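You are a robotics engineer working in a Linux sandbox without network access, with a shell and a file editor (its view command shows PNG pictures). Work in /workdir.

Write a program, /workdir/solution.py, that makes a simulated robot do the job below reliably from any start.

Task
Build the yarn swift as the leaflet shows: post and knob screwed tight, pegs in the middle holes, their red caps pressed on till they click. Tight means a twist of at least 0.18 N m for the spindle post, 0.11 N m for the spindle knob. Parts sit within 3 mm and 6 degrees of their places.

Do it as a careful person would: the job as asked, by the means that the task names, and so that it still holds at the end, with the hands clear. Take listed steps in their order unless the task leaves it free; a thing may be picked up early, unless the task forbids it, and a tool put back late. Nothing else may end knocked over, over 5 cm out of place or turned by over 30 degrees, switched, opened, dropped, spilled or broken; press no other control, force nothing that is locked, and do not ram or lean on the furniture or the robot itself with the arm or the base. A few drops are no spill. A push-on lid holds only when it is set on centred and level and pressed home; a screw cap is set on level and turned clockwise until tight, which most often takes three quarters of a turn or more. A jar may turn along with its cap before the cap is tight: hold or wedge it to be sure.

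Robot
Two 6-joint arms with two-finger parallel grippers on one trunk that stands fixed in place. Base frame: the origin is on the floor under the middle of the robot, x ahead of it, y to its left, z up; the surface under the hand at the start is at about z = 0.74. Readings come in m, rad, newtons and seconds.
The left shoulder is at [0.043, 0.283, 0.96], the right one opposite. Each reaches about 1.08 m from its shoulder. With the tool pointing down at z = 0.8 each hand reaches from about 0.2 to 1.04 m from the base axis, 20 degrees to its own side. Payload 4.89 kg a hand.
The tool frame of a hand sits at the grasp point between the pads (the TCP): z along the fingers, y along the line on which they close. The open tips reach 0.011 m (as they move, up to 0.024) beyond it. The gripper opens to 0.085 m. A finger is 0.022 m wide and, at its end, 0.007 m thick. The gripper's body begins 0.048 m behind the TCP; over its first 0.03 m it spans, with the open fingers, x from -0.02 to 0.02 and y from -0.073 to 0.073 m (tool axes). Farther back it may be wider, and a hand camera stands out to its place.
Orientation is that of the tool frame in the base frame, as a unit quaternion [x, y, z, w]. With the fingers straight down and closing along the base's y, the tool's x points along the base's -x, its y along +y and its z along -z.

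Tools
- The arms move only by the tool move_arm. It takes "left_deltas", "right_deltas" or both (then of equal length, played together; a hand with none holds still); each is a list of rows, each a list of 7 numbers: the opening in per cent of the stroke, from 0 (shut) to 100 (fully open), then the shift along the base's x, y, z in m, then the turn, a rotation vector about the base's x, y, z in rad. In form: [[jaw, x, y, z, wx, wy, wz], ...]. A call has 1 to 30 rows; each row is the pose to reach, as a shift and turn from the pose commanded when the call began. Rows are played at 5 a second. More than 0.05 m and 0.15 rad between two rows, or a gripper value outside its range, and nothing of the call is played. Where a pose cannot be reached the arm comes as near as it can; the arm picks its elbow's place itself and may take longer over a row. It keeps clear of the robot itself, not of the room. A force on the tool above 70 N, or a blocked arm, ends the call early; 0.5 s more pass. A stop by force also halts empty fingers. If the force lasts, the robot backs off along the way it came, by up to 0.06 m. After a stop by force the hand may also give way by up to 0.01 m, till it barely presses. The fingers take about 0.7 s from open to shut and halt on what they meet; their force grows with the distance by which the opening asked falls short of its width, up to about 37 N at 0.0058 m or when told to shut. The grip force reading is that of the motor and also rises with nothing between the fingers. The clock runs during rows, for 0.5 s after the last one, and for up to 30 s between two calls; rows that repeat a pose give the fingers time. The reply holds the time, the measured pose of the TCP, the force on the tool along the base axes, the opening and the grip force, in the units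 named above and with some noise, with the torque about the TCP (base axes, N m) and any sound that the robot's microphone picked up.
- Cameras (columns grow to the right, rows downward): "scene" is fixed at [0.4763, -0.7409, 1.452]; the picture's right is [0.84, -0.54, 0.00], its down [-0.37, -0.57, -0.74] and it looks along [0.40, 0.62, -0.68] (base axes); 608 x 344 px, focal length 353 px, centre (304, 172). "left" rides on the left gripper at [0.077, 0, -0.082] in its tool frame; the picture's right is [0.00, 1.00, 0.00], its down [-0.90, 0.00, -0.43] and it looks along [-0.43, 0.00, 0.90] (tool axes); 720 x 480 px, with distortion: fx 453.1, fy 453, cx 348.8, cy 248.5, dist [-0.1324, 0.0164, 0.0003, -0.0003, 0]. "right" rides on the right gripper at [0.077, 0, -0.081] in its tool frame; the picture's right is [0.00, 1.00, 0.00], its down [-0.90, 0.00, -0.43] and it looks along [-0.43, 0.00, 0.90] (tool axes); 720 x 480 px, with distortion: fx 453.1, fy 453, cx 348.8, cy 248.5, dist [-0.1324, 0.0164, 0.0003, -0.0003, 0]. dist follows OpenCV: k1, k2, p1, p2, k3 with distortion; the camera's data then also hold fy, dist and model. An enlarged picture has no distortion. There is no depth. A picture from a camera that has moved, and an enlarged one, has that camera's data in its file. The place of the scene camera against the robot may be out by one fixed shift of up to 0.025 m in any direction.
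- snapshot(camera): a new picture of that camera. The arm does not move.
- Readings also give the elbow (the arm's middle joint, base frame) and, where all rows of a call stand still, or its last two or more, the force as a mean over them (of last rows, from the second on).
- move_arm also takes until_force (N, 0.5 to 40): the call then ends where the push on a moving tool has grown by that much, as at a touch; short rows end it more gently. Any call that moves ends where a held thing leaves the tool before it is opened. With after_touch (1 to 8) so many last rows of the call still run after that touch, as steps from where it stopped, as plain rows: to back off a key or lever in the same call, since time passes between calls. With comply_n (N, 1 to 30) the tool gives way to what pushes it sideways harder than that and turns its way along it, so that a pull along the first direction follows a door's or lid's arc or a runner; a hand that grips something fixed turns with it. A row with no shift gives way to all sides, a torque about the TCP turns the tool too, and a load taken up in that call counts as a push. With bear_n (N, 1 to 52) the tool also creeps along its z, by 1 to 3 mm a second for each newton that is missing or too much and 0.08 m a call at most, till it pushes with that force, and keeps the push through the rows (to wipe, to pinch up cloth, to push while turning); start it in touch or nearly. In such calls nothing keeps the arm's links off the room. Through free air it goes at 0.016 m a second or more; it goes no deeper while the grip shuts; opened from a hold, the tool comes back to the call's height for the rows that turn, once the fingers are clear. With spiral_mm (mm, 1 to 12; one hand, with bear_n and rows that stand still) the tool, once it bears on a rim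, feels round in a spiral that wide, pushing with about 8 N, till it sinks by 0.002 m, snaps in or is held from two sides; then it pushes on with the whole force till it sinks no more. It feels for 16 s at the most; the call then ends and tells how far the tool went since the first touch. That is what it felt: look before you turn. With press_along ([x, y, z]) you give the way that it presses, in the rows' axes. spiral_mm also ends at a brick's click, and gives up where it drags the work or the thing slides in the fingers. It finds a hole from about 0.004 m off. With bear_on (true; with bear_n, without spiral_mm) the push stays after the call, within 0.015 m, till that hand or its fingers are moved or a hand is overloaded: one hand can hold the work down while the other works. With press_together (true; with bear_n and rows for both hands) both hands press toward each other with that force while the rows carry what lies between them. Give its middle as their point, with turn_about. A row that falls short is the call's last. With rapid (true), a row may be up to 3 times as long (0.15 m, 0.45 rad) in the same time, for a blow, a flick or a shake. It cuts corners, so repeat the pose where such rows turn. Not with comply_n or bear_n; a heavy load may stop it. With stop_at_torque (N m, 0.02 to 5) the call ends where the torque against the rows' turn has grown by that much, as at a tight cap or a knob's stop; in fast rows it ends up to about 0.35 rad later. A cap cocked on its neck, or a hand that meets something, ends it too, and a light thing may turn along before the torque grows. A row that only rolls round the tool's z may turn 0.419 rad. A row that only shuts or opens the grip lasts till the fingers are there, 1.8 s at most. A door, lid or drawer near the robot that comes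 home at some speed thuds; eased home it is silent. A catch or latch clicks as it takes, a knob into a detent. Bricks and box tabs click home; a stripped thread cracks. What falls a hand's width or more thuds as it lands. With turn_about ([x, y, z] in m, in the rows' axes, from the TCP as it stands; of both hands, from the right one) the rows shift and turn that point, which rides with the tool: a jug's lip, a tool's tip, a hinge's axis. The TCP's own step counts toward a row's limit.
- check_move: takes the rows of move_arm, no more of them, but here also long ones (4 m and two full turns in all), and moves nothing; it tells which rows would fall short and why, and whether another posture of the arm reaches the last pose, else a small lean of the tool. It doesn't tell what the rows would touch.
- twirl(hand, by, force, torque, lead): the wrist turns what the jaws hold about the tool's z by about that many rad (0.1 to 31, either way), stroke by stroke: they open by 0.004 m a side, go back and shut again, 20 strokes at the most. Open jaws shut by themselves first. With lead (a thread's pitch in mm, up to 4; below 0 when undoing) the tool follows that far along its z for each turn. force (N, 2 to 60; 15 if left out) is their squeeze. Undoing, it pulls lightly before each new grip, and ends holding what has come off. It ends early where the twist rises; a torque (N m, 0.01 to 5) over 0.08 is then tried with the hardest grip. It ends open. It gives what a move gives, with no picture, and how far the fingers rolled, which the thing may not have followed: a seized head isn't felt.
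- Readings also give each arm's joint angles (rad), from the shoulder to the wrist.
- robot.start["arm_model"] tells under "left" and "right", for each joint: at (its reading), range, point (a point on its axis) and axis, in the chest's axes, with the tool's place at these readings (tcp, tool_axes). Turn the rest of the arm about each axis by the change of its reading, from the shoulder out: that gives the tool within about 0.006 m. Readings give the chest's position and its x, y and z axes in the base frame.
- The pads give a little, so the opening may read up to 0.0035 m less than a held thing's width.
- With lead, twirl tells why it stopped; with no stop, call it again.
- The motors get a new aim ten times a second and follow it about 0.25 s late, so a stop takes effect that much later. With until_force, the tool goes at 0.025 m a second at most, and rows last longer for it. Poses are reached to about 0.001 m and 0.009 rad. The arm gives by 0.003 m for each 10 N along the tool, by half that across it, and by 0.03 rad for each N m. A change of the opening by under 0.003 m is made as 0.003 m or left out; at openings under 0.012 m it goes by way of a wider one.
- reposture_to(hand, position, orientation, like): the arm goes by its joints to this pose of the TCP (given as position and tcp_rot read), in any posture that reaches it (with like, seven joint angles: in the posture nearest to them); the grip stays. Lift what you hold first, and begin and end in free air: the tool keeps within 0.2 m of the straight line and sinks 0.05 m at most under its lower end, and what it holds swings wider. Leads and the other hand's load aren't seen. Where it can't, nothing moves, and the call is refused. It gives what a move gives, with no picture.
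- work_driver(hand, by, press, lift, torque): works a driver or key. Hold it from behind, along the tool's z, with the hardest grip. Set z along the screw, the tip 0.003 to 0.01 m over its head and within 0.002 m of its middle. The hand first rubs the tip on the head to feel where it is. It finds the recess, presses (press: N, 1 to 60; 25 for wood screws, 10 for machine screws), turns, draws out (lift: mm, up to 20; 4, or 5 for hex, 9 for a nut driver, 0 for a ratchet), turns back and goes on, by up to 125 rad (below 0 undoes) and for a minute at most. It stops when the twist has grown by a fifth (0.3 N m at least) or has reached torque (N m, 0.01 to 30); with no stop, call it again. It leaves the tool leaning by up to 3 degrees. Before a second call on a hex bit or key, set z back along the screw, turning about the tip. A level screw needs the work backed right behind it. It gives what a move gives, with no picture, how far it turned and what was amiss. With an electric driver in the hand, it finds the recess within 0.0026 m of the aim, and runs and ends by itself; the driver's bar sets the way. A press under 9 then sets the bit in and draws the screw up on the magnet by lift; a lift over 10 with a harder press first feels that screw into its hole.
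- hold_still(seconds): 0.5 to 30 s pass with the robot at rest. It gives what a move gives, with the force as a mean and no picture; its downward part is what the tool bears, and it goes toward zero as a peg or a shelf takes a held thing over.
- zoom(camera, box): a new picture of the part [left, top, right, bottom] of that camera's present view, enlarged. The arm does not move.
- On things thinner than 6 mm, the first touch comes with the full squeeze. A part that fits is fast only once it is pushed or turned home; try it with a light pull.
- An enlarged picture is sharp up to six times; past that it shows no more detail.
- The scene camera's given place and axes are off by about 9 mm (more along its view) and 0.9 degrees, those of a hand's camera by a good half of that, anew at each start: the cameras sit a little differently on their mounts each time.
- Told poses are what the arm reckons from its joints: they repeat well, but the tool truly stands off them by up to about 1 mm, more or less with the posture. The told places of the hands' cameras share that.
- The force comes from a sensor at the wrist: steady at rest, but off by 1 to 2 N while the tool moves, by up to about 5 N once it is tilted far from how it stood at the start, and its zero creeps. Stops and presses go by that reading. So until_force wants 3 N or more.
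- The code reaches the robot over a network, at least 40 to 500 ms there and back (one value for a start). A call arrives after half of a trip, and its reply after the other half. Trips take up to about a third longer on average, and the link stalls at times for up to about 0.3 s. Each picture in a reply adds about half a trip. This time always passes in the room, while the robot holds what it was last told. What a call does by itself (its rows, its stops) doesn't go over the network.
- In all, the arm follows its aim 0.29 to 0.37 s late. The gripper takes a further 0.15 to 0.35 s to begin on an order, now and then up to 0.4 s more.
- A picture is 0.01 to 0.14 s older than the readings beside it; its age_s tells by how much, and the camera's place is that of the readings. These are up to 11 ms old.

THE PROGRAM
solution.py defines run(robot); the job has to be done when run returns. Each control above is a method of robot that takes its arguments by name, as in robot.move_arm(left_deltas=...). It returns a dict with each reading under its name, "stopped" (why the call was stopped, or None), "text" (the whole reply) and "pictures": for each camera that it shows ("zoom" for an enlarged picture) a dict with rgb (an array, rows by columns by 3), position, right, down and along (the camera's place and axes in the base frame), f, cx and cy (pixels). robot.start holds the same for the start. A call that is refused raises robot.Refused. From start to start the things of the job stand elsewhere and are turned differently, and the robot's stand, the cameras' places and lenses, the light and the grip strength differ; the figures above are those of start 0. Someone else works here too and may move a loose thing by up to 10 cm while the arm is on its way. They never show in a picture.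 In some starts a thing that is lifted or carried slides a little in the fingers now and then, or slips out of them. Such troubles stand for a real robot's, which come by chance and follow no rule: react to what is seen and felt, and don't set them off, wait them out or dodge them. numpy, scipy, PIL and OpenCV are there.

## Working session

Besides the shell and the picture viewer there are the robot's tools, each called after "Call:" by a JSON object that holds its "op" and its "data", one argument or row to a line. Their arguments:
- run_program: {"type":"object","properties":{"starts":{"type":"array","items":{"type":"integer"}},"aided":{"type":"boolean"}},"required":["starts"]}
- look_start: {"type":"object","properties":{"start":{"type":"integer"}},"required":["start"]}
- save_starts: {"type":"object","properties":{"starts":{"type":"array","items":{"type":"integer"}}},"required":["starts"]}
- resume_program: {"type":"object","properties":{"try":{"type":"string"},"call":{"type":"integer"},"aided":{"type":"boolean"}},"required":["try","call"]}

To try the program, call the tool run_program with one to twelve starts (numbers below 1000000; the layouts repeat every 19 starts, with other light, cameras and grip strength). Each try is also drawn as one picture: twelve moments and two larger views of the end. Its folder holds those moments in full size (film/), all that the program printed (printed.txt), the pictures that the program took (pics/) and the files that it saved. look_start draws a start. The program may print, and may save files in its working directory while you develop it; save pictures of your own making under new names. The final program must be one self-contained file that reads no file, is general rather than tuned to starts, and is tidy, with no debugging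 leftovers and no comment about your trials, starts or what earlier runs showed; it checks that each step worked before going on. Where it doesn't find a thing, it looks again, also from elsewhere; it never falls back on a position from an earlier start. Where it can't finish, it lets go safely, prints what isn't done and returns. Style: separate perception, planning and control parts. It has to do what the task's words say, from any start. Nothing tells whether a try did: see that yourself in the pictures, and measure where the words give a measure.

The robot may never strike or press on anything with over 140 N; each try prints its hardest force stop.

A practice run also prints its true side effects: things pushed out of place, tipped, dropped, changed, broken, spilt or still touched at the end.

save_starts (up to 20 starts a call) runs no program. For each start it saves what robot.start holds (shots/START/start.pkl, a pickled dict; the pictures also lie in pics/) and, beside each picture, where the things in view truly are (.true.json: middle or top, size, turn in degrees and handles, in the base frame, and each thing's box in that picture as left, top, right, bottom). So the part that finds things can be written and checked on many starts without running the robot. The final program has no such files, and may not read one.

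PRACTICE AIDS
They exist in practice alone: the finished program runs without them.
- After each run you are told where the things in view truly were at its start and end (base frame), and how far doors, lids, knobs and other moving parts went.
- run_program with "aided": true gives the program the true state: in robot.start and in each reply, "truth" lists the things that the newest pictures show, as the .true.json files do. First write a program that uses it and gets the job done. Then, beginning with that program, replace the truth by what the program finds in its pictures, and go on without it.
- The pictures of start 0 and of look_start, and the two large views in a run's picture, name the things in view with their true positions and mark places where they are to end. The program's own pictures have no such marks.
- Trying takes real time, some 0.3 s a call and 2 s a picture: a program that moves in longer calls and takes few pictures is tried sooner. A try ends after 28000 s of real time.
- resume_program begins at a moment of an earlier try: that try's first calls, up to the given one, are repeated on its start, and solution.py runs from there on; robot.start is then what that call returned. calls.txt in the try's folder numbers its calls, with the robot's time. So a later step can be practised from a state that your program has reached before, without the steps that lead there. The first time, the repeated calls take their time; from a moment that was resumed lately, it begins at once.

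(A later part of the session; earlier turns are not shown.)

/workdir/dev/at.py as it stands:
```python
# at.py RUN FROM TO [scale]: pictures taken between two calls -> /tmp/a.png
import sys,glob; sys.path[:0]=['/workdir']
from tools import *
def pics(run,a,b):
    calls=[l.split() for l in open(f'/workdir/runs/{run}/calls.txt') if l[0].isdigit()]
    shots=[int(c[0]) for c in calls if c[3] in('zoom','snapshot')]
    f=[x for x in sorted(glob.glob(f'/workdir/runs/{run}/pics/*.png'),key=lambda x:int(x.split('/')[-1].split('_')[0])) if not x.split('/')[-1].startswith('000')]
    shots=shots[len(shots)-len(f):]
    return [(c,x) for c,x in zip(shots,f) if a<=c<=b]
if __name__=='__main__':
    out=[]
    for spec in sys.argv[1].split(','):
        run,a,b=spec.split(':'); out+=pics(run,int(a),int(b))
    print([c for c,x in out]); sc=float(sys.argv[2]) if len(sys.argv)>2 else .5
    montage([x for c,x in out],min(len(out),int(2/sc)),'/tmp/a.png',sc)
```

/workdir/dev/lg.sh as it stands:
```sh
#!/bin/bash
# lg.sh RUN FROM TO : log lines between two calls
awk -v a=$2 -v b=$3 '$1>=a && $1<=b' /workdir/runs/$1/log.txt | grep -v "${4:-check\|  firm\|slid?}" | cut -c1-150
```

```bash
cd /workdir && F="check\|  firm\|slid?\| stroke\|tighten\|STATE\| down \|closed\|in hand"; echo == 1; grep -v "$F" runs/048_start1/log.txt | cut -c1-140 | sed -n 24,75p; echo == 7;  ./dev/lg.sh 048_start7 470 620 "check\|  firm\|slid?\|STATE" | head -60
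```

```text
== 1
52  small spacer 0.863
52   other pose spacer 0.667 0.365 [0.91 0.02 0.76] [-1. -0.  0.]
52  found? spacer [0.92 0.02 0.74] [0. 0. 1.] 0.667 336
52  small post 0.71
52   other pose post 0.163 0.596 [0.83 0.17 0.75] [-1.  0.  0.]
52   other pose post 0.596 0.192 [0.81 0.17 0.75] [-0.   -0.01  1.  ]
52  found? post [0.83 0.17 0.75] [-1.  0.  0.] 0.596 675
52 site [ 0.73 -0.1 ] 1.047
52 PICK upper base by right 0.0 1.239 [ 0.78 -0.05  0.74] [ 0.31  0.98  1.09  0.    0.   -0.93]
57 inspect upper base [0.86 0.79 0.  ] 0.735 200
69  lowered [0.53 0.36 0.01] [ 0.1 -0.5 -0.9] [ 0.04 -0.09 -0.01]
71 PICK lower base seat right 0.247 0.766 [0.65 0.17 0.74] [ 0.64  1.09  0.88  0.    0.   -0.83]
75 inspect lower base [0.61 0.81 0.  ] 0.922 359
81 INJECT lower base lean
84 TROUBLE the lower base left the right hand
105   other pose lower base 0.67 0.431 [0.68 0.17 0.77] [ 0.    0.5  -0.87]
105  found? lower base [0.69 0.16 0.74] [0. 0. 1.] 0.67 537
105  small knob 0.858
105   other pose knob 0.547 0.625 [0.79 0.19 0.76] [-1.  0.  0.]
105  found? knob [0.79 0.19 0.76] [-1.  0.  0.] 0.625 355
105  small post 0.878
105   other pose post 0.12 0.148 [ 0.93 -0.    0.75] [-1.  0.  0.]
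105   other pose post 0.148 0.108 [0.91 0.01 0.76] [ 0.09 -0.02  1.  ]
105  found? post [ 0.93 -0.    0.75] [-1.  0.  0.] 0.148 542
105  small post 0.722
105   other pose post 0.175 0.595 [0.83 0.16 0.75] [-1. -0.  0.]
105   other pose post 0.595 0.205 [0.81 0.16 0.74] [-0.01 -0.01  1.  ]
105  found? post [0.83 0.16 0.75] [-1. -0.  0.] 0.595 677
105 survey lost []
105 PICK lower base seat right 0.247 0.786 [0.69 0.16 0.74] [ 0.61  1.17  0.71  0.    0.   -0.68]
108 inspect lower base [-4.43 -1.51  0.  ] 0.137 358
108   or [ 0.  0. -1.] 0.417 156
108 TROUBLE the lower base is not where it was
128   other pose lower base 0.637 0.343 [0.65 0.21 0.77] [ 0.  0. -1.]
128  found? lower base [0.65 0.2  0.74] [0. 0. 1.] 0.637 433
128 survey lost []
128 PICK lower base seat right 0.247 0.869 [0.65 0.2  0.74] [ 0.67  1.18  0.68  0.    0.   -0.62]
131 inspect lower base [0.71 1.33 0.  ] 0.933 360
140    SLID
142  lowered [-0.27  0.19 -0.68] [ 0.8 -0.7 -0.6] [ 0.13  0.   -0.03]
146 inspect lower base [-0.1 -0.1  0. ] 0.939 360
146 PICK upper base seat right 0.66 1.304 [ 0.84 -0.57  0.74] [-0.33  1.09  0.88  0.    0.   -0.33]
150 inspect upper base [-0.49 -0.02  0.  ] 0.876 178
161 swift False [-0.77  0.1   0.  ] 0.003 0.858 233
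162 seat upper base [ 0.1  -0.04  0.  ] 0.946 184
165  lowered [-0.08  0.33 -0.18] [-0.3 -0.7  0. ] [0.2  0.13 0.04]
169 inspect upper base [ 0.55 -0.09  0.  ] 0.959 172
169 TROUBLE there is no way to take the post
189 swift False [ 1.29 -0.48  0.  ] 0.005 0.556 1061
189 survey lost []
189 TROUBLE there is no way to take the post
207 swift False [-0.44 -0.11  0.  ] 0.002 0.58 1063
== 7
470  tighten -0.773 0.17 [-2.   1.1 10.2] 868.3
475 swift False [ 0.81 -0.13  0.  ] 0.004 0.572 194
475 swift True [-0.3  -0.34  0.  ] -0.062 0.861 583
475 PICK lower arm seat left 2.22 2.405 [ 0.73 -0.08  0.81] [-0.26  1.01  0.82  0.    0.   -1.24]
478 inspect lower arm [ 0.66 -0.    0.  ] 0.989 264
480  down None [0.18 0.12 0.27]
481  dragged None [-0.1  0.7 -0.9]
484 swift False [-0.07 -0.2   0.  ] -0.001 0.611 198
484 swift True [-0.53  0.14  0.  ] -0.014 0.811 541
484 PICK peg seat right 0.0 0.144 [ 0.85 -0.29  0.76] [0.   0.91 1.07 0.   0.   0.  ]
489 inspect peg [0.64 0.12 0.  ] 0.986 282
491  down None [-0.09  0.21 -0.4 ]
492  closed 14.9 [-0.3 -0.6  0.3]
495 in hand peg [ 0.5  -0.6   0.    0.    4.45  0.07] 1.0 153
498 in hand peg [-0.53 -0.13  0.    0.    4.93 -0.16] 0.96 151
499 swift False [0.65 1.52 0.  ] 0.003 0.648 88
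499 swift True [0.97 0.82 0.  ] -0.005 0.831 266
500 seat peg [0.3  0.01 0.26] 1.0 59
503  lowered [ 0.33 -0.22  0.44] [-0.6  0.1 -0.1] [-0.02 -0.08  0.02]
505 in hand peg [ 0.27  0.26 -0.    0.   -0.79 -0.16] 0.809 115
509 inspect peg [0.22 0.14 0.  ] 0.892 279
509 PICK peg seat right 0.0 0.144 [ 0.75 -0.29  0.76] [0.   0.7  1.48 0.   0.   0.  ]
512 inspect peg [0.58 0.15 0.  ] 0.989 282
514  down None [ 0.27 -0.02 -0.3 ]
515  closed 14.9 [-0.2  0.3  0.4]
518 in hand peg [-0.45 -0.44 -0.   -0.    5.74  0.09] 0.947 151
521 in hand peg [ 0.52 -0.31  0.   -0.    3.6   0.07] 0.929 156
522 swift False [1.08 1.18 0.  ] 0.006 0.797 295
522 swift True [-0.01 -0.02  0.  ] 0.005 0.696 431
523 seat peg [-0.8  -1.2   0.87] 1.0 59
526  lowered [-0.18  0.03  0.23] [-0.3 -0.2  0.3] [ 0.03 -0.03  0.02]
528 in hand peg [ 0.05  0.21 -0.   -0.    5.49  0.13] 0.887 115
532 inspect peg [-0.78 -1.18  0.  ] 0.883 274
532 PICK peg seat right 0.0 0.347 [ 0.8  -0.29  0.76] [0.   0.8  1.29 0.   0.   0.  ]
535 inspect peg [0.32 0.2  0.  ] 0.96 277
537  down None [ 0.43  0.13 -0.4 ]
538  closed 14.9 [ 0.1 -0.3  0.2]
541 in hand peg [-0.27 -0.51  0.   -0.    1.86  0.02] 0.98 153
545 in hand peg [ 0.16 -0.16 -0.   -0.    3.22  0.05] 0.968 155
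546 swift False [-0.19 -0.28  0.  ] -0.007 0.683 378
546 swift True [-0.16 -0.97  0.  ] -0.007 0.849 352
547 seat peg [-0.27  0.31  1.11] 1.0 62
550  lowered [-0.24  0.13  0.09] [0.1 0.  0.5] [-0.02  0.02  0.03]
552 in hand peg [ 0.05 -0.24  0.    0.    2.71 -0.31] 0.926 122
556 inspect peg [0.32 0.25 0.  ] 0.856 285
556 PICK peg seat right 0.3 0.658 [ 0.9  -0.29  0.76] [ 0.    0.97  1.01  0.15 -0.    0.  ]
560 inspect peg [0.74 0.32 0.  ] 0.984 245
562  down None [ 0.46  0.5  -0.37]
563  closed 14.9 [-0.1  0.1  0.3]
566 in hand peg [ 0.12 -0.61  0.    0.    2.16 -4.33] 0.908 184
570 in hand peg [ 0.33  0.02 -0.    0.    3.3  -0.09] 0.984 185
571 swift False [0.08 2.04 0.  ] -0.005 0.721 43
571 swift True [-0.46 -0.12  0.  ] 0.01 0.958 190
572 seat peg [-0.19  0.06  0.81] 1.0 67
575  lowered [0.31 0.3  1.02] [-0.5 -0.3  0.4] [ 0.04 -0.04  0.04]
577 in hand peg [-0.9  -0.17  0.    0.   -1.29  3.63] 0.819 144
581 inspect peg [10.93 -3.3   0.  ] 0.88 234
581 TROUBLE the peg is not seen in its seat
603 swift False [-1.4   0.58  0.  ] 0.004 0.251 840
603 swift True [0.49 1.45 0.  ] -0.149 0.233 2907
```

```bash
cd /workdir && for s in 0 4 11 14 16; do echo == $s; grep "press\|HEARD" runs/048_start$s/log.txt | cut -c1-170 | grep -B3 -A0 HEARD | grep -v "^--" | tail -14; done
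```

```text
== 0
551   HEARD move_arm thud 
686  press -5.0 [10.2  0.2 10.7 -0.5]
687  press -6.5 [12.8  0.1 13.  -0.6]
688  press -8.0 [14.4 -0.1 14.8 -0.3]
689   HEARD move_arm snap, snap ['heard: snap, snap']
707  press -5.0 [ 9.7 -0.5 10.  -0.1]
708  press -6.5 [11.8 -0.7 11.3 -0.1]
709  press -8.0 [14.  -0.6 13.8 -0.3]
710   HEARD move_arm snap, snap ['heard: snap, snap']
== 4
353   HEARD move_arm thud 
676  press -5.0 [ 9.2  0.1  9.5 -0.3]
677  press -6.5 [11.   0.2 11.3 -0.5]
678  press -8.0 [13.9  0.1 14.2 -0.7]
679   HEARD move_arm snap, snap ['heard: snap, snap']
697  press -5.0 [ 7.8 -0.3  9.8 -0.2]
698  press -6.5 [11.  -0.7 11.9  0.1]
699  press -8.0 [13.5 -0.7 14.8  0. ]
700   HEARD move_arm snap, snap ['heard: snap, snap']
== 11
657  press -5.0 [ 9.3  0.1  9.7 -0.7]
658  press -6.5 [11.6  0.  12.1 -0.7]
659  press -8.0 [13.6  0.  14.6 -1. ]
660   HEARD move_arm snap, snap ['heard: snap, snap']
678  press -5.0 [ 9.3 -0.6  7.2 -0.1]
679  press -6.5 [11.9 -0.6  9.6 -0.3]
680  press -8.0 [13.5 -0.6 11.5 -0.8]
681   HEARD move_arm snap ['heard: snap']
681  press -9.5 [16.  -1.3 14.5 -1.2]
682   HEARD move_arm snap ['heard: snap']
== 14
670  press -5.0 [ 8.2  0.1  9.4 -0.8]
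671  press -6.5 [10.3  0.  11.5 -0.9]
672  press -8.0 [12.9 -0.4 14.  -0.8]
673   HEARD move_arm snap, snap ['heard: snap, snap']
691  press -5.0 [ 8.4 -0.4  8.6 -0.6]
692  press -6.5 [11.1 -1.  11.  -0.3]
693  press -8.0 [13.6 -0.9 13.5 -0.6]
694   HEARD move_arm snap, snap ['heard: snap, snap']
== 16
775  press -5.0 [ 9.2  0.1  9.9 -0.5]
776  press -6.5 [10.7  0.  11.7 -0.6]
777  press -8.0 [14.4 -0.2 15.7 -0.7]
778   HEARD move_arm snap, snap ['heard: snap, snap']
796  press -5.0 [ 9.6 -0.3  8.6  0. ]
797  press -6.5 [12.  -0.4 10.3  0. ]
798  press -8.0 [13.6 -0.3 13.  -0.3]
799   HEARD move_arm snap, snap ['heard: snap, snap']
```

```bash
cd /workdir && sed -n '/^570 /,/^586 /p' runs/048_start7/calls.txt; ./dev/lg.sh 048_start7 575 710 "  firm\|slid?\|STATE\|check\|other pose" | head -40; python3 dev/at.py 048_start7:572:603 0.5
```

```text
570 1397.2 s zoom
571 1397.9 s snapshot
572 1398.8 s zoom
573 1400.9 s move_arm
574 1402.6 s move_arm
575 1406.1 s move_arm
576 1406.5 s zoom
577 1407.1 s zoom
578 1410.0 s move_arm
579 1412.3 s move_arm
580 1412.7 s zoom
581 1413.2 s zoom
582 1418.8 s move_arm
583 1424.0 s move_arm
584 1425.7 s move_arm
585 1428.2 s move_arm
586 1430.2 s move_arm
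575  lowered [0.31 0.3  1.02] [-0.5 -0.3  0.4] [ 0.04 -0.04  0.04]
577 in hand peg [-0.9  -0.17  0.    0.   -1.29  3.63] 0.819 144
581 inspect peg [10.93 -3.3   0.  ] 0.88 234
581 TROUBLE the peg is not seen in its seat
603 swift False [-1.4   0.58  0.  ] 0.004 0.251 840
603 swift True [0.49 1.45 0.  ] -0.149 0.233 2907
603 swift False [0.09 0.26 0.  ] -0.001 0.577 834
603 swift True [-0.12  0.47  0.  ] -0.169 0.528 2916
603  small peg 0.833
603  found? peg [0.71 0.16 0.75] [-1.  0.  0.] 0.74 420
603  small peg 0.691
603  found? peg [1.03 0.04 0.75] [-1.  0.  0.] 0.536 619
603 survey lost []
603 PICK peg by right 0.0 0.284 [0.71 0.16 0.75] [ 0.55  1.02  1.02 -0.   -0.   -0.47]
606 inspect peg [0.54 1.34 0.  ] 0.901 203
608  down None [ 0.1  -0.17 -0.3 ]
609  closed 14.3 [-0.1 -0.1  0.8]
612 in hand peg [ 0.34 -0.35 -0.    0.   -1.83 -0.95] 0.978 92
615 in hand peg [-0.13 -0.55  0.    0.   -0.18  1.69] 0.96 99
617  lowered [ 0.31 -0.62  0.1 ] [-0.3 -0.2  0.9] [ 0.   -0.02  0.04]
619 PICK peg seat left 0.0 0.709 [0.75 0.21 0.75] [-0.36  0.81  1.69  0.28  0.54  2.07]
625 inspect peg [-0.84 -0.23  0.  ] 1.0 184
627  down None [ 0.01 -0.06 -0.27]
628  closed 14.3 [-1.   0.4  2. ]
631 in hand peg [  0.12   0.16  -0.     0.01  -1.31 -17.47] 0.977 128
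635 in hand peg [ 0.45 -1.01 -0.    0.    4.28  3.44] 0.913 127
636 swift False [-1.01  0.34  0.  ] -0.016 0.645 386
636 swift True [-0.06  0.11  0.  ] 0.004 0.787 821
637 seat peg [ 0.39 -0.1  -0.2 ] 0.955 134
640  lowered [0.05 0.67 0.53] [-3.6  0.3  1.9] [0.07 0.   0.17]
642 in hand peg [-0.03 -0.41 -0.    0.    5.4   2.74] 0.968 95
646 inspect peg [ 1.56 -0.34  0.  ] 0.771 210
646 TROUBLE there is no way to take the peg
666 swift False [ 0.87 -0.29  0.  ] 0.018 0.639 828
666 swift True [ 0.41 -0.36  0.  ] -0.007 0.62 2584
666 survey lost []
666 TROUBLE there is no way to take the peg
684 swift False [-0.02  0.24  0.  ] 0.001 0.663 826
684 swift True [ 0.11 -0.17  0.  ] 0.001 0.645 2568
684 survey lost []
[572, 576, 577, 580, 581, 587, 589, 591, 593, 597, 599, 601, 603]
```

View /tmp/a.png

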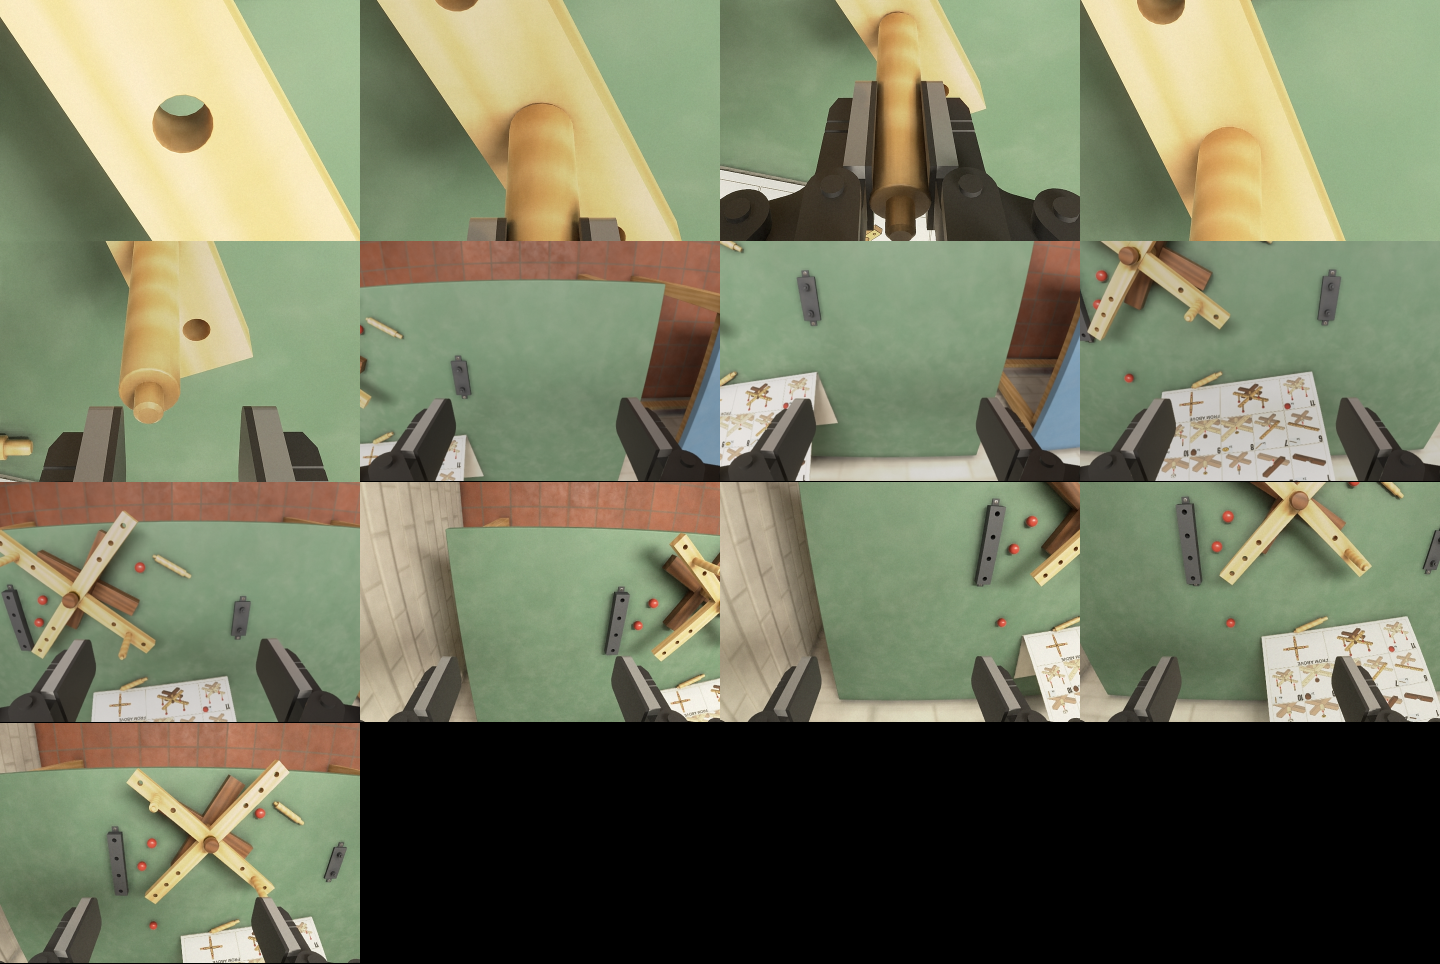

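```bash
cd /workdir && ./dev/lg.sh 048_start7 556 581 "STATE"; echo; echo "all slides in this start:"; grep -B1 "SLID" runs/048_start7/log.txt | cut -c1-120; echo; echo "in-hand fits after lowering pegs:"; for s in 0 2 4 7 11 14 16; do awk -v s=$s '/PICK/{k=$3} /lowered/{if(k=="peg"){l=$0;f=1;next}} f&&/in hand/{a=$0; getline b; sub(/.*lowered/,"",l); sub(/\].*/,"]",l); sub(/in hand peg/,"",a); if(b!~/slid/)b=""; print s,l,a,b;f=0}' runs/048_start$s/log.txt | tr -s ' ' | cut -c1-170; done
```

```text
556 inspect peg [0.32 0.25 0.  ] 0.856 285
556 PICK peg seat right 0.3 0.658 [ 0.9  -0.29  0.76] [ 0.    0.97  1.01  0.15 -0.    0.  ]
560 inspect peg [0.74 0.32 0.  ] 0.984 245
562  down None [ 0.46  0.5  -0.37]
563  closed 14.9 [-0.1  0.1  0.3]
566 in hand peg [ 0.12 -0.61  0.    0.    2.16 -4.33] 0.908 184
570 in hand peg [ 0.33  0.02 -0.    0.    3.3  -0.09] 0.984 185
571 swift False [0.08 2.04 0.  ] -0.005 0.721 43
571 swift True [-0.46 -0.12  0.  ] 0.01 0.958 190
572 seat peg [-0.19  0.06  0.81] 1.0 67
575  lowered [0.31 0.3  1.02] [-0.5 -0.3  0.4] [ 0.04 -0.04  0.04]
577 in hand peg [-0.9  -0.17  0.    0.   -1.29  3.63] 0.819 144
577    slid? [ -1.33  -0.18   0.61   0.   -19.92   5.08] 0.89 146
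577    firm
581 inspect peg [10.93 -3.3   0.  ] 0.88 234
581 TROUBLE the peg is not seen in its seat

all slides in this start:
67    slid? [-0.47 -0.13  4.12  0.    6.4  -1.26] 0.984 122
67    SLID
--
369    slid? [ 0.7  -0.86 -1.41 -0.08  4.13 -4.09] 1.0 124
369    SLID

in-hand fits after lowering pegs:
0 [0.67 0. 0.51] 445 [-0.06 0.26 0. -0. 1.86 0.26] 0.868 114 445 slid? [ 0.52 0.32 -0.63 -0.03 0.78 0.4 ] 0.93 114
0 [ 0.46 -0.09 3.81] 468 [-0.03 0.35 0. -0. 0.57 0.01] 0.816 114 468 slid? [ -0.72 0.33 -0.19 0. -11.19 0.1 ] 0.873 110
0 [0.72 0.5 1.5 ] 492 [ 0.08 -0.3 0. -0. 1.1 0.38] 0.805 118 492 slid? [ 1.16 -0.17 -0.92 -0. 1.59 0.37] 0.844 122
0 [ 0.32 -0.18 0.74] 518 [ 0.29 -0.03 -0. -0. 7.47 0.53] 0.902 122 
2 [0.43 0.31 0.02] 441 [ 0.44 -0.15 -0. -0. 1.58 0.23] 0.951 122 
2 [ 0.01 -0.17 0.57] 464 [-0.23 -0.08 0. 0. 4.09 -0.08] 0.844 122 464 slid? [-0.23 -0.07 0.16 0. 8.43 -0.41] 0.86 121
2 [0.5 0.12 0.42] 520 [ 0.06 -0.03 0. 0. 1.53 0.01] 0.87 115 520 slid? [-0.09 -0.03 0.42 0.07 7.01 -0.25] 0.889 117
4 [0.22 0.28 1.06] 508 [ 0.3 0.08 0. -0. 4.05 0.25] 0.942 120 
4 [ 0.49 -0.34 0.88] 531 [ 0.61 0.06 0. -0. 4.29 0.52] 0.831 118 531 slid? [ 0.65 0.07 0.34 -0.01 10.81 1.06] 0.839 118
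4 [ 0.11 -0.34 0.43] 555 [ 0.32 0.07 -0. 0. 5.5 -0.17] 0.915 118 
4 [-0.42 0.21 0.44] 580 [ 0.08 -0.09 -0. 0. -0.48 -0.01] 0.947 114 
7 [ 0.33 -0.22 0.44] 505 [ 0.27 0.26 -0. 0. -0.79 -0.16] 0.809 115 505 slid? [ 0.24 0.26 -0.02 0. -1.73 -0.1 ] 0.826 115
7 [-0.18 0.03 0.23] 528 [ 0.05 0.21 -0. -0. 5.49 0.13] 0.887 115 528 slid? [ 0.45 0.21 -0.6 0. 3.25 0.24] 0.903 113
7 [-0.24 0.13 0.09] 552 [ 0.05 -0.24 0. 0. 2.71 -0.31] 0.926 122 
7 [0.31 0.3 1.02] 577 [-0.9 -0.17 0. 0. -1.29 3.63] 0.819 144 577 slid? [ -1.33 -0.18 0.61 0. -19.92 5.08] 0.89 146
7 [ 0.31 -0.62 0.1 ] 631 [ 0.12 0.16 -0. 0.01 -1.31 -17.47] 0.977 128 
7 [0.05 0.67 0.53] 642 [-0.03 -0.41 -0. 0. 5.4 2.74] 0.968 95 
11 [-0.34 -0.16 0.26] 489 [-0.22 -0.04 -0. -0. 2.15 0.28] 0.973 112 
11 [0.23 0.47 0.49] 512 [ 0.63 0.1 0. -0. 2.83 0.11] 0.871 116 512 slid? [ 0.39 0.08 0.68 -0.01 14.77 0.63] 0.87 115
11 [-0.38 -0.18 0.78] 536 [-0.17 0.11 -0. -0. 3.72 0.09] 0.857 112 536 slid? [-1.04 -0.02 1.83 0. 24.45 0.34] 0.907 108
11 [ 0.48 -0.14 0.93] 561 [ 0.63 0.06 0. -0. 2.27 0.27] 0.867 113 561 slid? [ 0.73 0.06 -0.03 -0.08 7.85 0.6 ] 0.912 113
14 [0.37 0.19 0.25] 489 [ 0.13 0.08 -0. -0. 4.49 0.07] 0.966 118 
14 [0.26 0.08 0.71] 512 [ 0.76 -0.12 0. 0. 5.21 -0.36] 0.917 120 
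14 [0.33 0.24 0.6 ] 536 [-0.01 0.19 0. -0. 3.34 0. ] 0.908 120 
14 [ 0.31 -0.16 0.77] 561 [-0.07 -0.23 -0. -0. 2.82 0.07] 0.949 117 
16 [-0.01 0.42 0.34] 607 [ 0.07 -0.08 -0. 0. 3.76 -0.1 ] 0.87 108 607 slid? [ 0.41 -0.03 -0.5 -0.04 1.36 -0.04] 0.88 108
16 [0.49 0.48 0.34] 630 [ 0.14 -0.42 -0. 0. 2.23 -0.06] 0.721 111 630 slid? [ 1.19 -0.28 -0.34 -0. 10.99 0.37] 0.791 115
16 [ 0.54 -0.27 0.63] 654 [ 0.43 -0.02 0. -0. 3.02 0.13] 0.93 115 
16 [-0.09 -0.05 0.79] 680 [ 0.07 -0.16 -0. -0. 2.99 0.28] 0.965 115 
```

```bash
cd /workdir && F="check\|  firm\|slid?\| stroke\|tighten\|STATE\| down \|closed\|in hand\|swift\|small"; echo == 15; grep -v "$F" runs/048_start15/log.txt | cut -c1-130 | awk '$1>52' | grep -B2 -A12 "TROUBLE the cap\|INJECT" | head -50; echo == 16; grep -v "$F" runs/048_start16/log.txt | cut -c1-130 | awk '$1>100 && $1<260' | head -50;  echo == 2; grep -v "$F" runs/048_start2/log.txt | cut -c1-130 | awk '$1>470' | head -14
```

```text
== 15
69 PICK cap by left 0.0 0.152 [ 0.65 -0.02  0.74] [-0.46  0.83  1.41  0.    0.    0.07]
71 inspect cap [0.44 0.21 0.  ] 1.0 85
75 TROUBLE the cap could not be gripped
95  found? cap [ 0.64 -0.09  0.74] [0. 0. 1.] 0.758 95
95 survey lost []
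95 PICK cap by left 0.0 0.28 [ 0.64 -0.09  0.74] [-0.55  0.89  1.27  0.    0.   -0.02]
99 inspect cap [-0.47 -1.2   0.  ] 1.0 86
108  lowered [ 0.55 -0.24 -0.2 ] [-0.3  0.7  0.6] [-0.12 -0.01  0.02]
110 PICK lower base seat right 0.247 1.215 [ 0.92 -0.13  0.74] [ 0.19  1.24  0.56  0.    0.   -2.49]
116 inspect lower base [-0.07 -0.58  0.  ] 0.812 361
128  lowered [ 0.96 -0.18  0.03] [ 0.5 -0.2 -0.7] [ 0.12  0.02 -0.01]
132 inspect lower base [0.19 0.12 0.  ] 0.923 349
132 PICK upper base seat left 1.06 1.732 [0.81 0.51 0.74] [ 0.28  0.77  1.51  0.    0.   -0.25]
136 inspect upper base [-0.06 -0.1   0.  ] 0.983 232
148 seat upper base [-0.19  0.11  0.  ] 0.957 23
--
305 PICK lower arm seat left 0.456 1.169 [0.87 0.31 0.74] [0.01 1.12 0.82 0.   0.   0.23]
310 inspect lower arm [0.48 0.27 0.  ] 0.938 324
316 INJECT lower arm 0.4
318 TROUBLE the lower arm left the left hand
338   other pose lower arm 0.672 0.663 [0.81 0.12 0.76] [ 0.  0. -1.]
338  found? lower arm [0.81 0.12 0.74] [0. 0. 1.] 0.672 1260
338   other pose knob 0.636 0.772 [ 0.69 -0.05  0.76] [-1.  0.  0.]
338  found? knob [ 0.69 -0.05  0.76] [-1.  0.  0.] 0.772 171
338 survey lost []
338 PICK lower arm seat left 0.456 1.096 [0.81 0.12 0.74] [-0.19  1.05  0.96  0.    0.   -0.51]
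343 inspect lower arm [ 0.2  -0.29  0.  ] 0.85 326
354 seat lower arm [0.08 0.26 0.  ] 0.78 123
357  lowered [0.36 0.34 0.18] [0.1 0.  0.9] [ 0.06 -0.02  0.04]
361 inspect lower arm [ 0.07 -0.51  0.  ] 0.961 310
361 PICK upper arm seat right 0.66 1.566 [ 0.81 -0.47  0.74] [-0.29  0.77  1.53  0.    0.    2.64]
== 16
101 INJECT upper base 0.4
103 TROUBLE the upper base left the right hand
124   other pose upper base 0.319 0.334 [ 0.77 -0.41  0.76] [0. 1. 0.]
124   other pose upper base 0.319 0.431 [ 0.8  -0.41  0.75] [ 0.02 -0.55  0.84]
124  found? upper base [ 0.79 -0.41  0.74] [0. 0. 1.] 0.319 442
124 survey lost []
124 PICK upper arm by right 0.0 0.275 [ 0.88 -0.51  0.74] [-0.27  1.03  0.99  0.    0.   -0.15]
127 inspect upper arm [-1.35  1.96  0.  ] 0.718 220
138  lowered [-0.24 -0.4  -0.  ] [-0.2 -0.1  0.3] [ 0.17 -0.22  0.06]
140 PICK upper base by right 0.69 1.548 [ 0.79 -0.41  0.74] [-0.25  0.8   1.45  0.    0.    1.46]
144 inspect upper base [-0.36  6.45  0.  ] 0.135 171
144   or [0. 0. 1.] 0.135 171
144 TROUBLE the upper base is not where it was
163   other pose upper base 0.239 0.336 [ 0.77 -0.43  0.76] [0. 1. 0.]
163   other pose upper base 0.336 0.397 [ 0.78 -0.44  0.75] [-0.03 -0.11  0.99]
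163  found? upper base [ 0.77 -0.43  0.76] [0. 1. 0.] 0.336 443
163 survey lost []
163 PICK upper base by right 0.456 0.788 [ 0.77 -0.43  0.76] [-0.45  0.82  1.4  -0.25  0.55  1.11]
166 inspect upper base [-5.31 -3.15  0.  ] 0.2 340
166   or [0. 0. 1.] 0.445 164
166 TROUBLE the upper base is not where it was
185   other pose upper base 0.237 0.36 [ 0.77 -0.43  0.76] [0. 1. 0.]
185   other pose upper base 0.36 0.388 [ 0.78 -0.44  0.75] [-0.05 -0.11  0.99]
185  found? upper base [ 0.77 -0.43  0.76] [0. 1. 0.] 0.36 442
185 survey lost []
185 PICK upper base by right 0.456 0.926 [ 0.77 -0.43  0.76] [-0.45  0.82  1.4  -0.26  0.55 -2.03]
189 inspect upper base [-1.29 -0.5   0.  ] 0.267 247
189   or [0. 0. 1.] 0.28 207
189 TROUBLE the upper base is not where it was
208   other pose upper base 0.257 0.349 [ 0.77 -0.43  0.76] [-0.  1.  0.]
208   other pose upper base 0.349 0.386 [ 0.78 -0.44  0.75] [-0.04 -0.1   0.99]
208  found? upper base [ 0.77 -0.43  0.76] [-0.  1.  0.] 0.349 441
208 survey lost []
208 PICK upper base by right 0.756 1.032 [ 0.77 -0.43  0.76] [-0.36  0.77  1.45 -0.09  0.29  1.26]
211 inspect upper base [-4.44 -0.65  0.  ] 0.324 324
211   or [ 0. -1.  0.] 0.557 332
211 TROUBLE the upper base is not where it was
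230   other pose upper base 0.236 0.333 [ 0.79 -0.43  0.76] [ 0. -1.  0.]
230   other pose upper base 0.333 0.392 [ 0.78 -0.44  0.75] [-0.04 -0.11  0.99]
230  found? upper base [ 0.79 -0.43  0.76] [ 0. -1.  0.] 0.333 462
230 survey lost []
230 PICK upper base by right 0.756 1.457 [ 0.79 -0.43  0.76] [-0.16  0.78  1.46  0.03 -0.3   1.47]
233 inspect upper base [-4.4  -3.81  0.  ] 0.54 309
233   or [ 0. -1.  0.] 0.54 309
239    SLID
247  TAKEN OVER 40.0 [ 2.5 -3.9  4. ] [-0.1  0.9 -3.4]
257  lowered [ 0.41  0.08 -0.06] [-0.9  1.6 -0.3] [-0.27 -0.08  0.19]
259 PICK upper base seat left 0.96 1.497 [0.78 0.33 0.74] [ 0.07  0.86  1.38  0.14  0.07 -0.45]
== 2
471 inspect peg [-1.    0.06  0.  ] 0.986 291
477 INJECT peg 0.5
478   HEARD move_arm thud 
479 TROUBLE the peg left the right hand
500   other pose peg 0.432 0.644 [0.82 0.01 0.75] [-1.  0.  0.]
500  found? peg [0.82 0.01 0.75] [-1.  0.  0.] 0.644 45
500 survey lost []
500 PICK peg seat right 0.0 0.447 [ 0.91 -0.34  0.76] [-0.06  1.03  0.83  0.    0.   -0.06]
503 inspect peg [-1.01  0.12  0.  ] 0.99 292
515 seat peg [0.05 0.17 0.38] 1.0 64
518  lowered [0.5  0.12 0.42] [-0.3  0.6  0. ] [-0.12 -0.03  0.01]
524 inspect peg [0.83 0.01 0.  ] 0.907 291
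524 TROUBLE there is no way to take the peg
544 survey lost []
```

```bash
cd /workdir && python3 - <<'E'
import sys; sys.path[:0]=['/workdir','/workdir/dev']
from at import *
for r,a,b in (('048_start1',169,190),('048_start2',475,500),('048_start15',380,420),('048_start16',100,135)):
    print(r,[c for c,x in pics(r,a,b)])
E
```

```text
048_start1 [169, 173, 175, 177, 179, 183, 185, 187, 189]
048_start2 [476, 477, 484, 486, 488, 490, 494, 496, 498, 500]
048_start15 [385, 386, 389, 394, 397, 398, 399, 405, 407, 412, 414]
048_start16 [100, 101, 108, 110, 112, 114, 118, 120, 122, 124, 126, 127, 132, 133, 135]
```

```bash
cd /workdir && ls && wc -l src/*.py && cat build.sh
```

```text
build.sh
dev
exp
pics
res.sh
resm.sh
runs
shots
solution.py
src
src_v1
src_v2
src_v3
src_v4
src_v5
start0
tools.py
   371 src/a_model.py
   677 src/b_perception.py
   810 src/c_planning.py
   294 src/d_control.py
   398 src/e_job.py
  2550 total
#!/bin/bash
# build.sh [extra file]: concatenates src into solution.py; with an extra file, appends it (experiments)
cd /workdir; cat src/[a-e]_*.py $@ > solution.py; python3 -c "import ast;ast.parse(open('/workdir/solution.py').read())"
```

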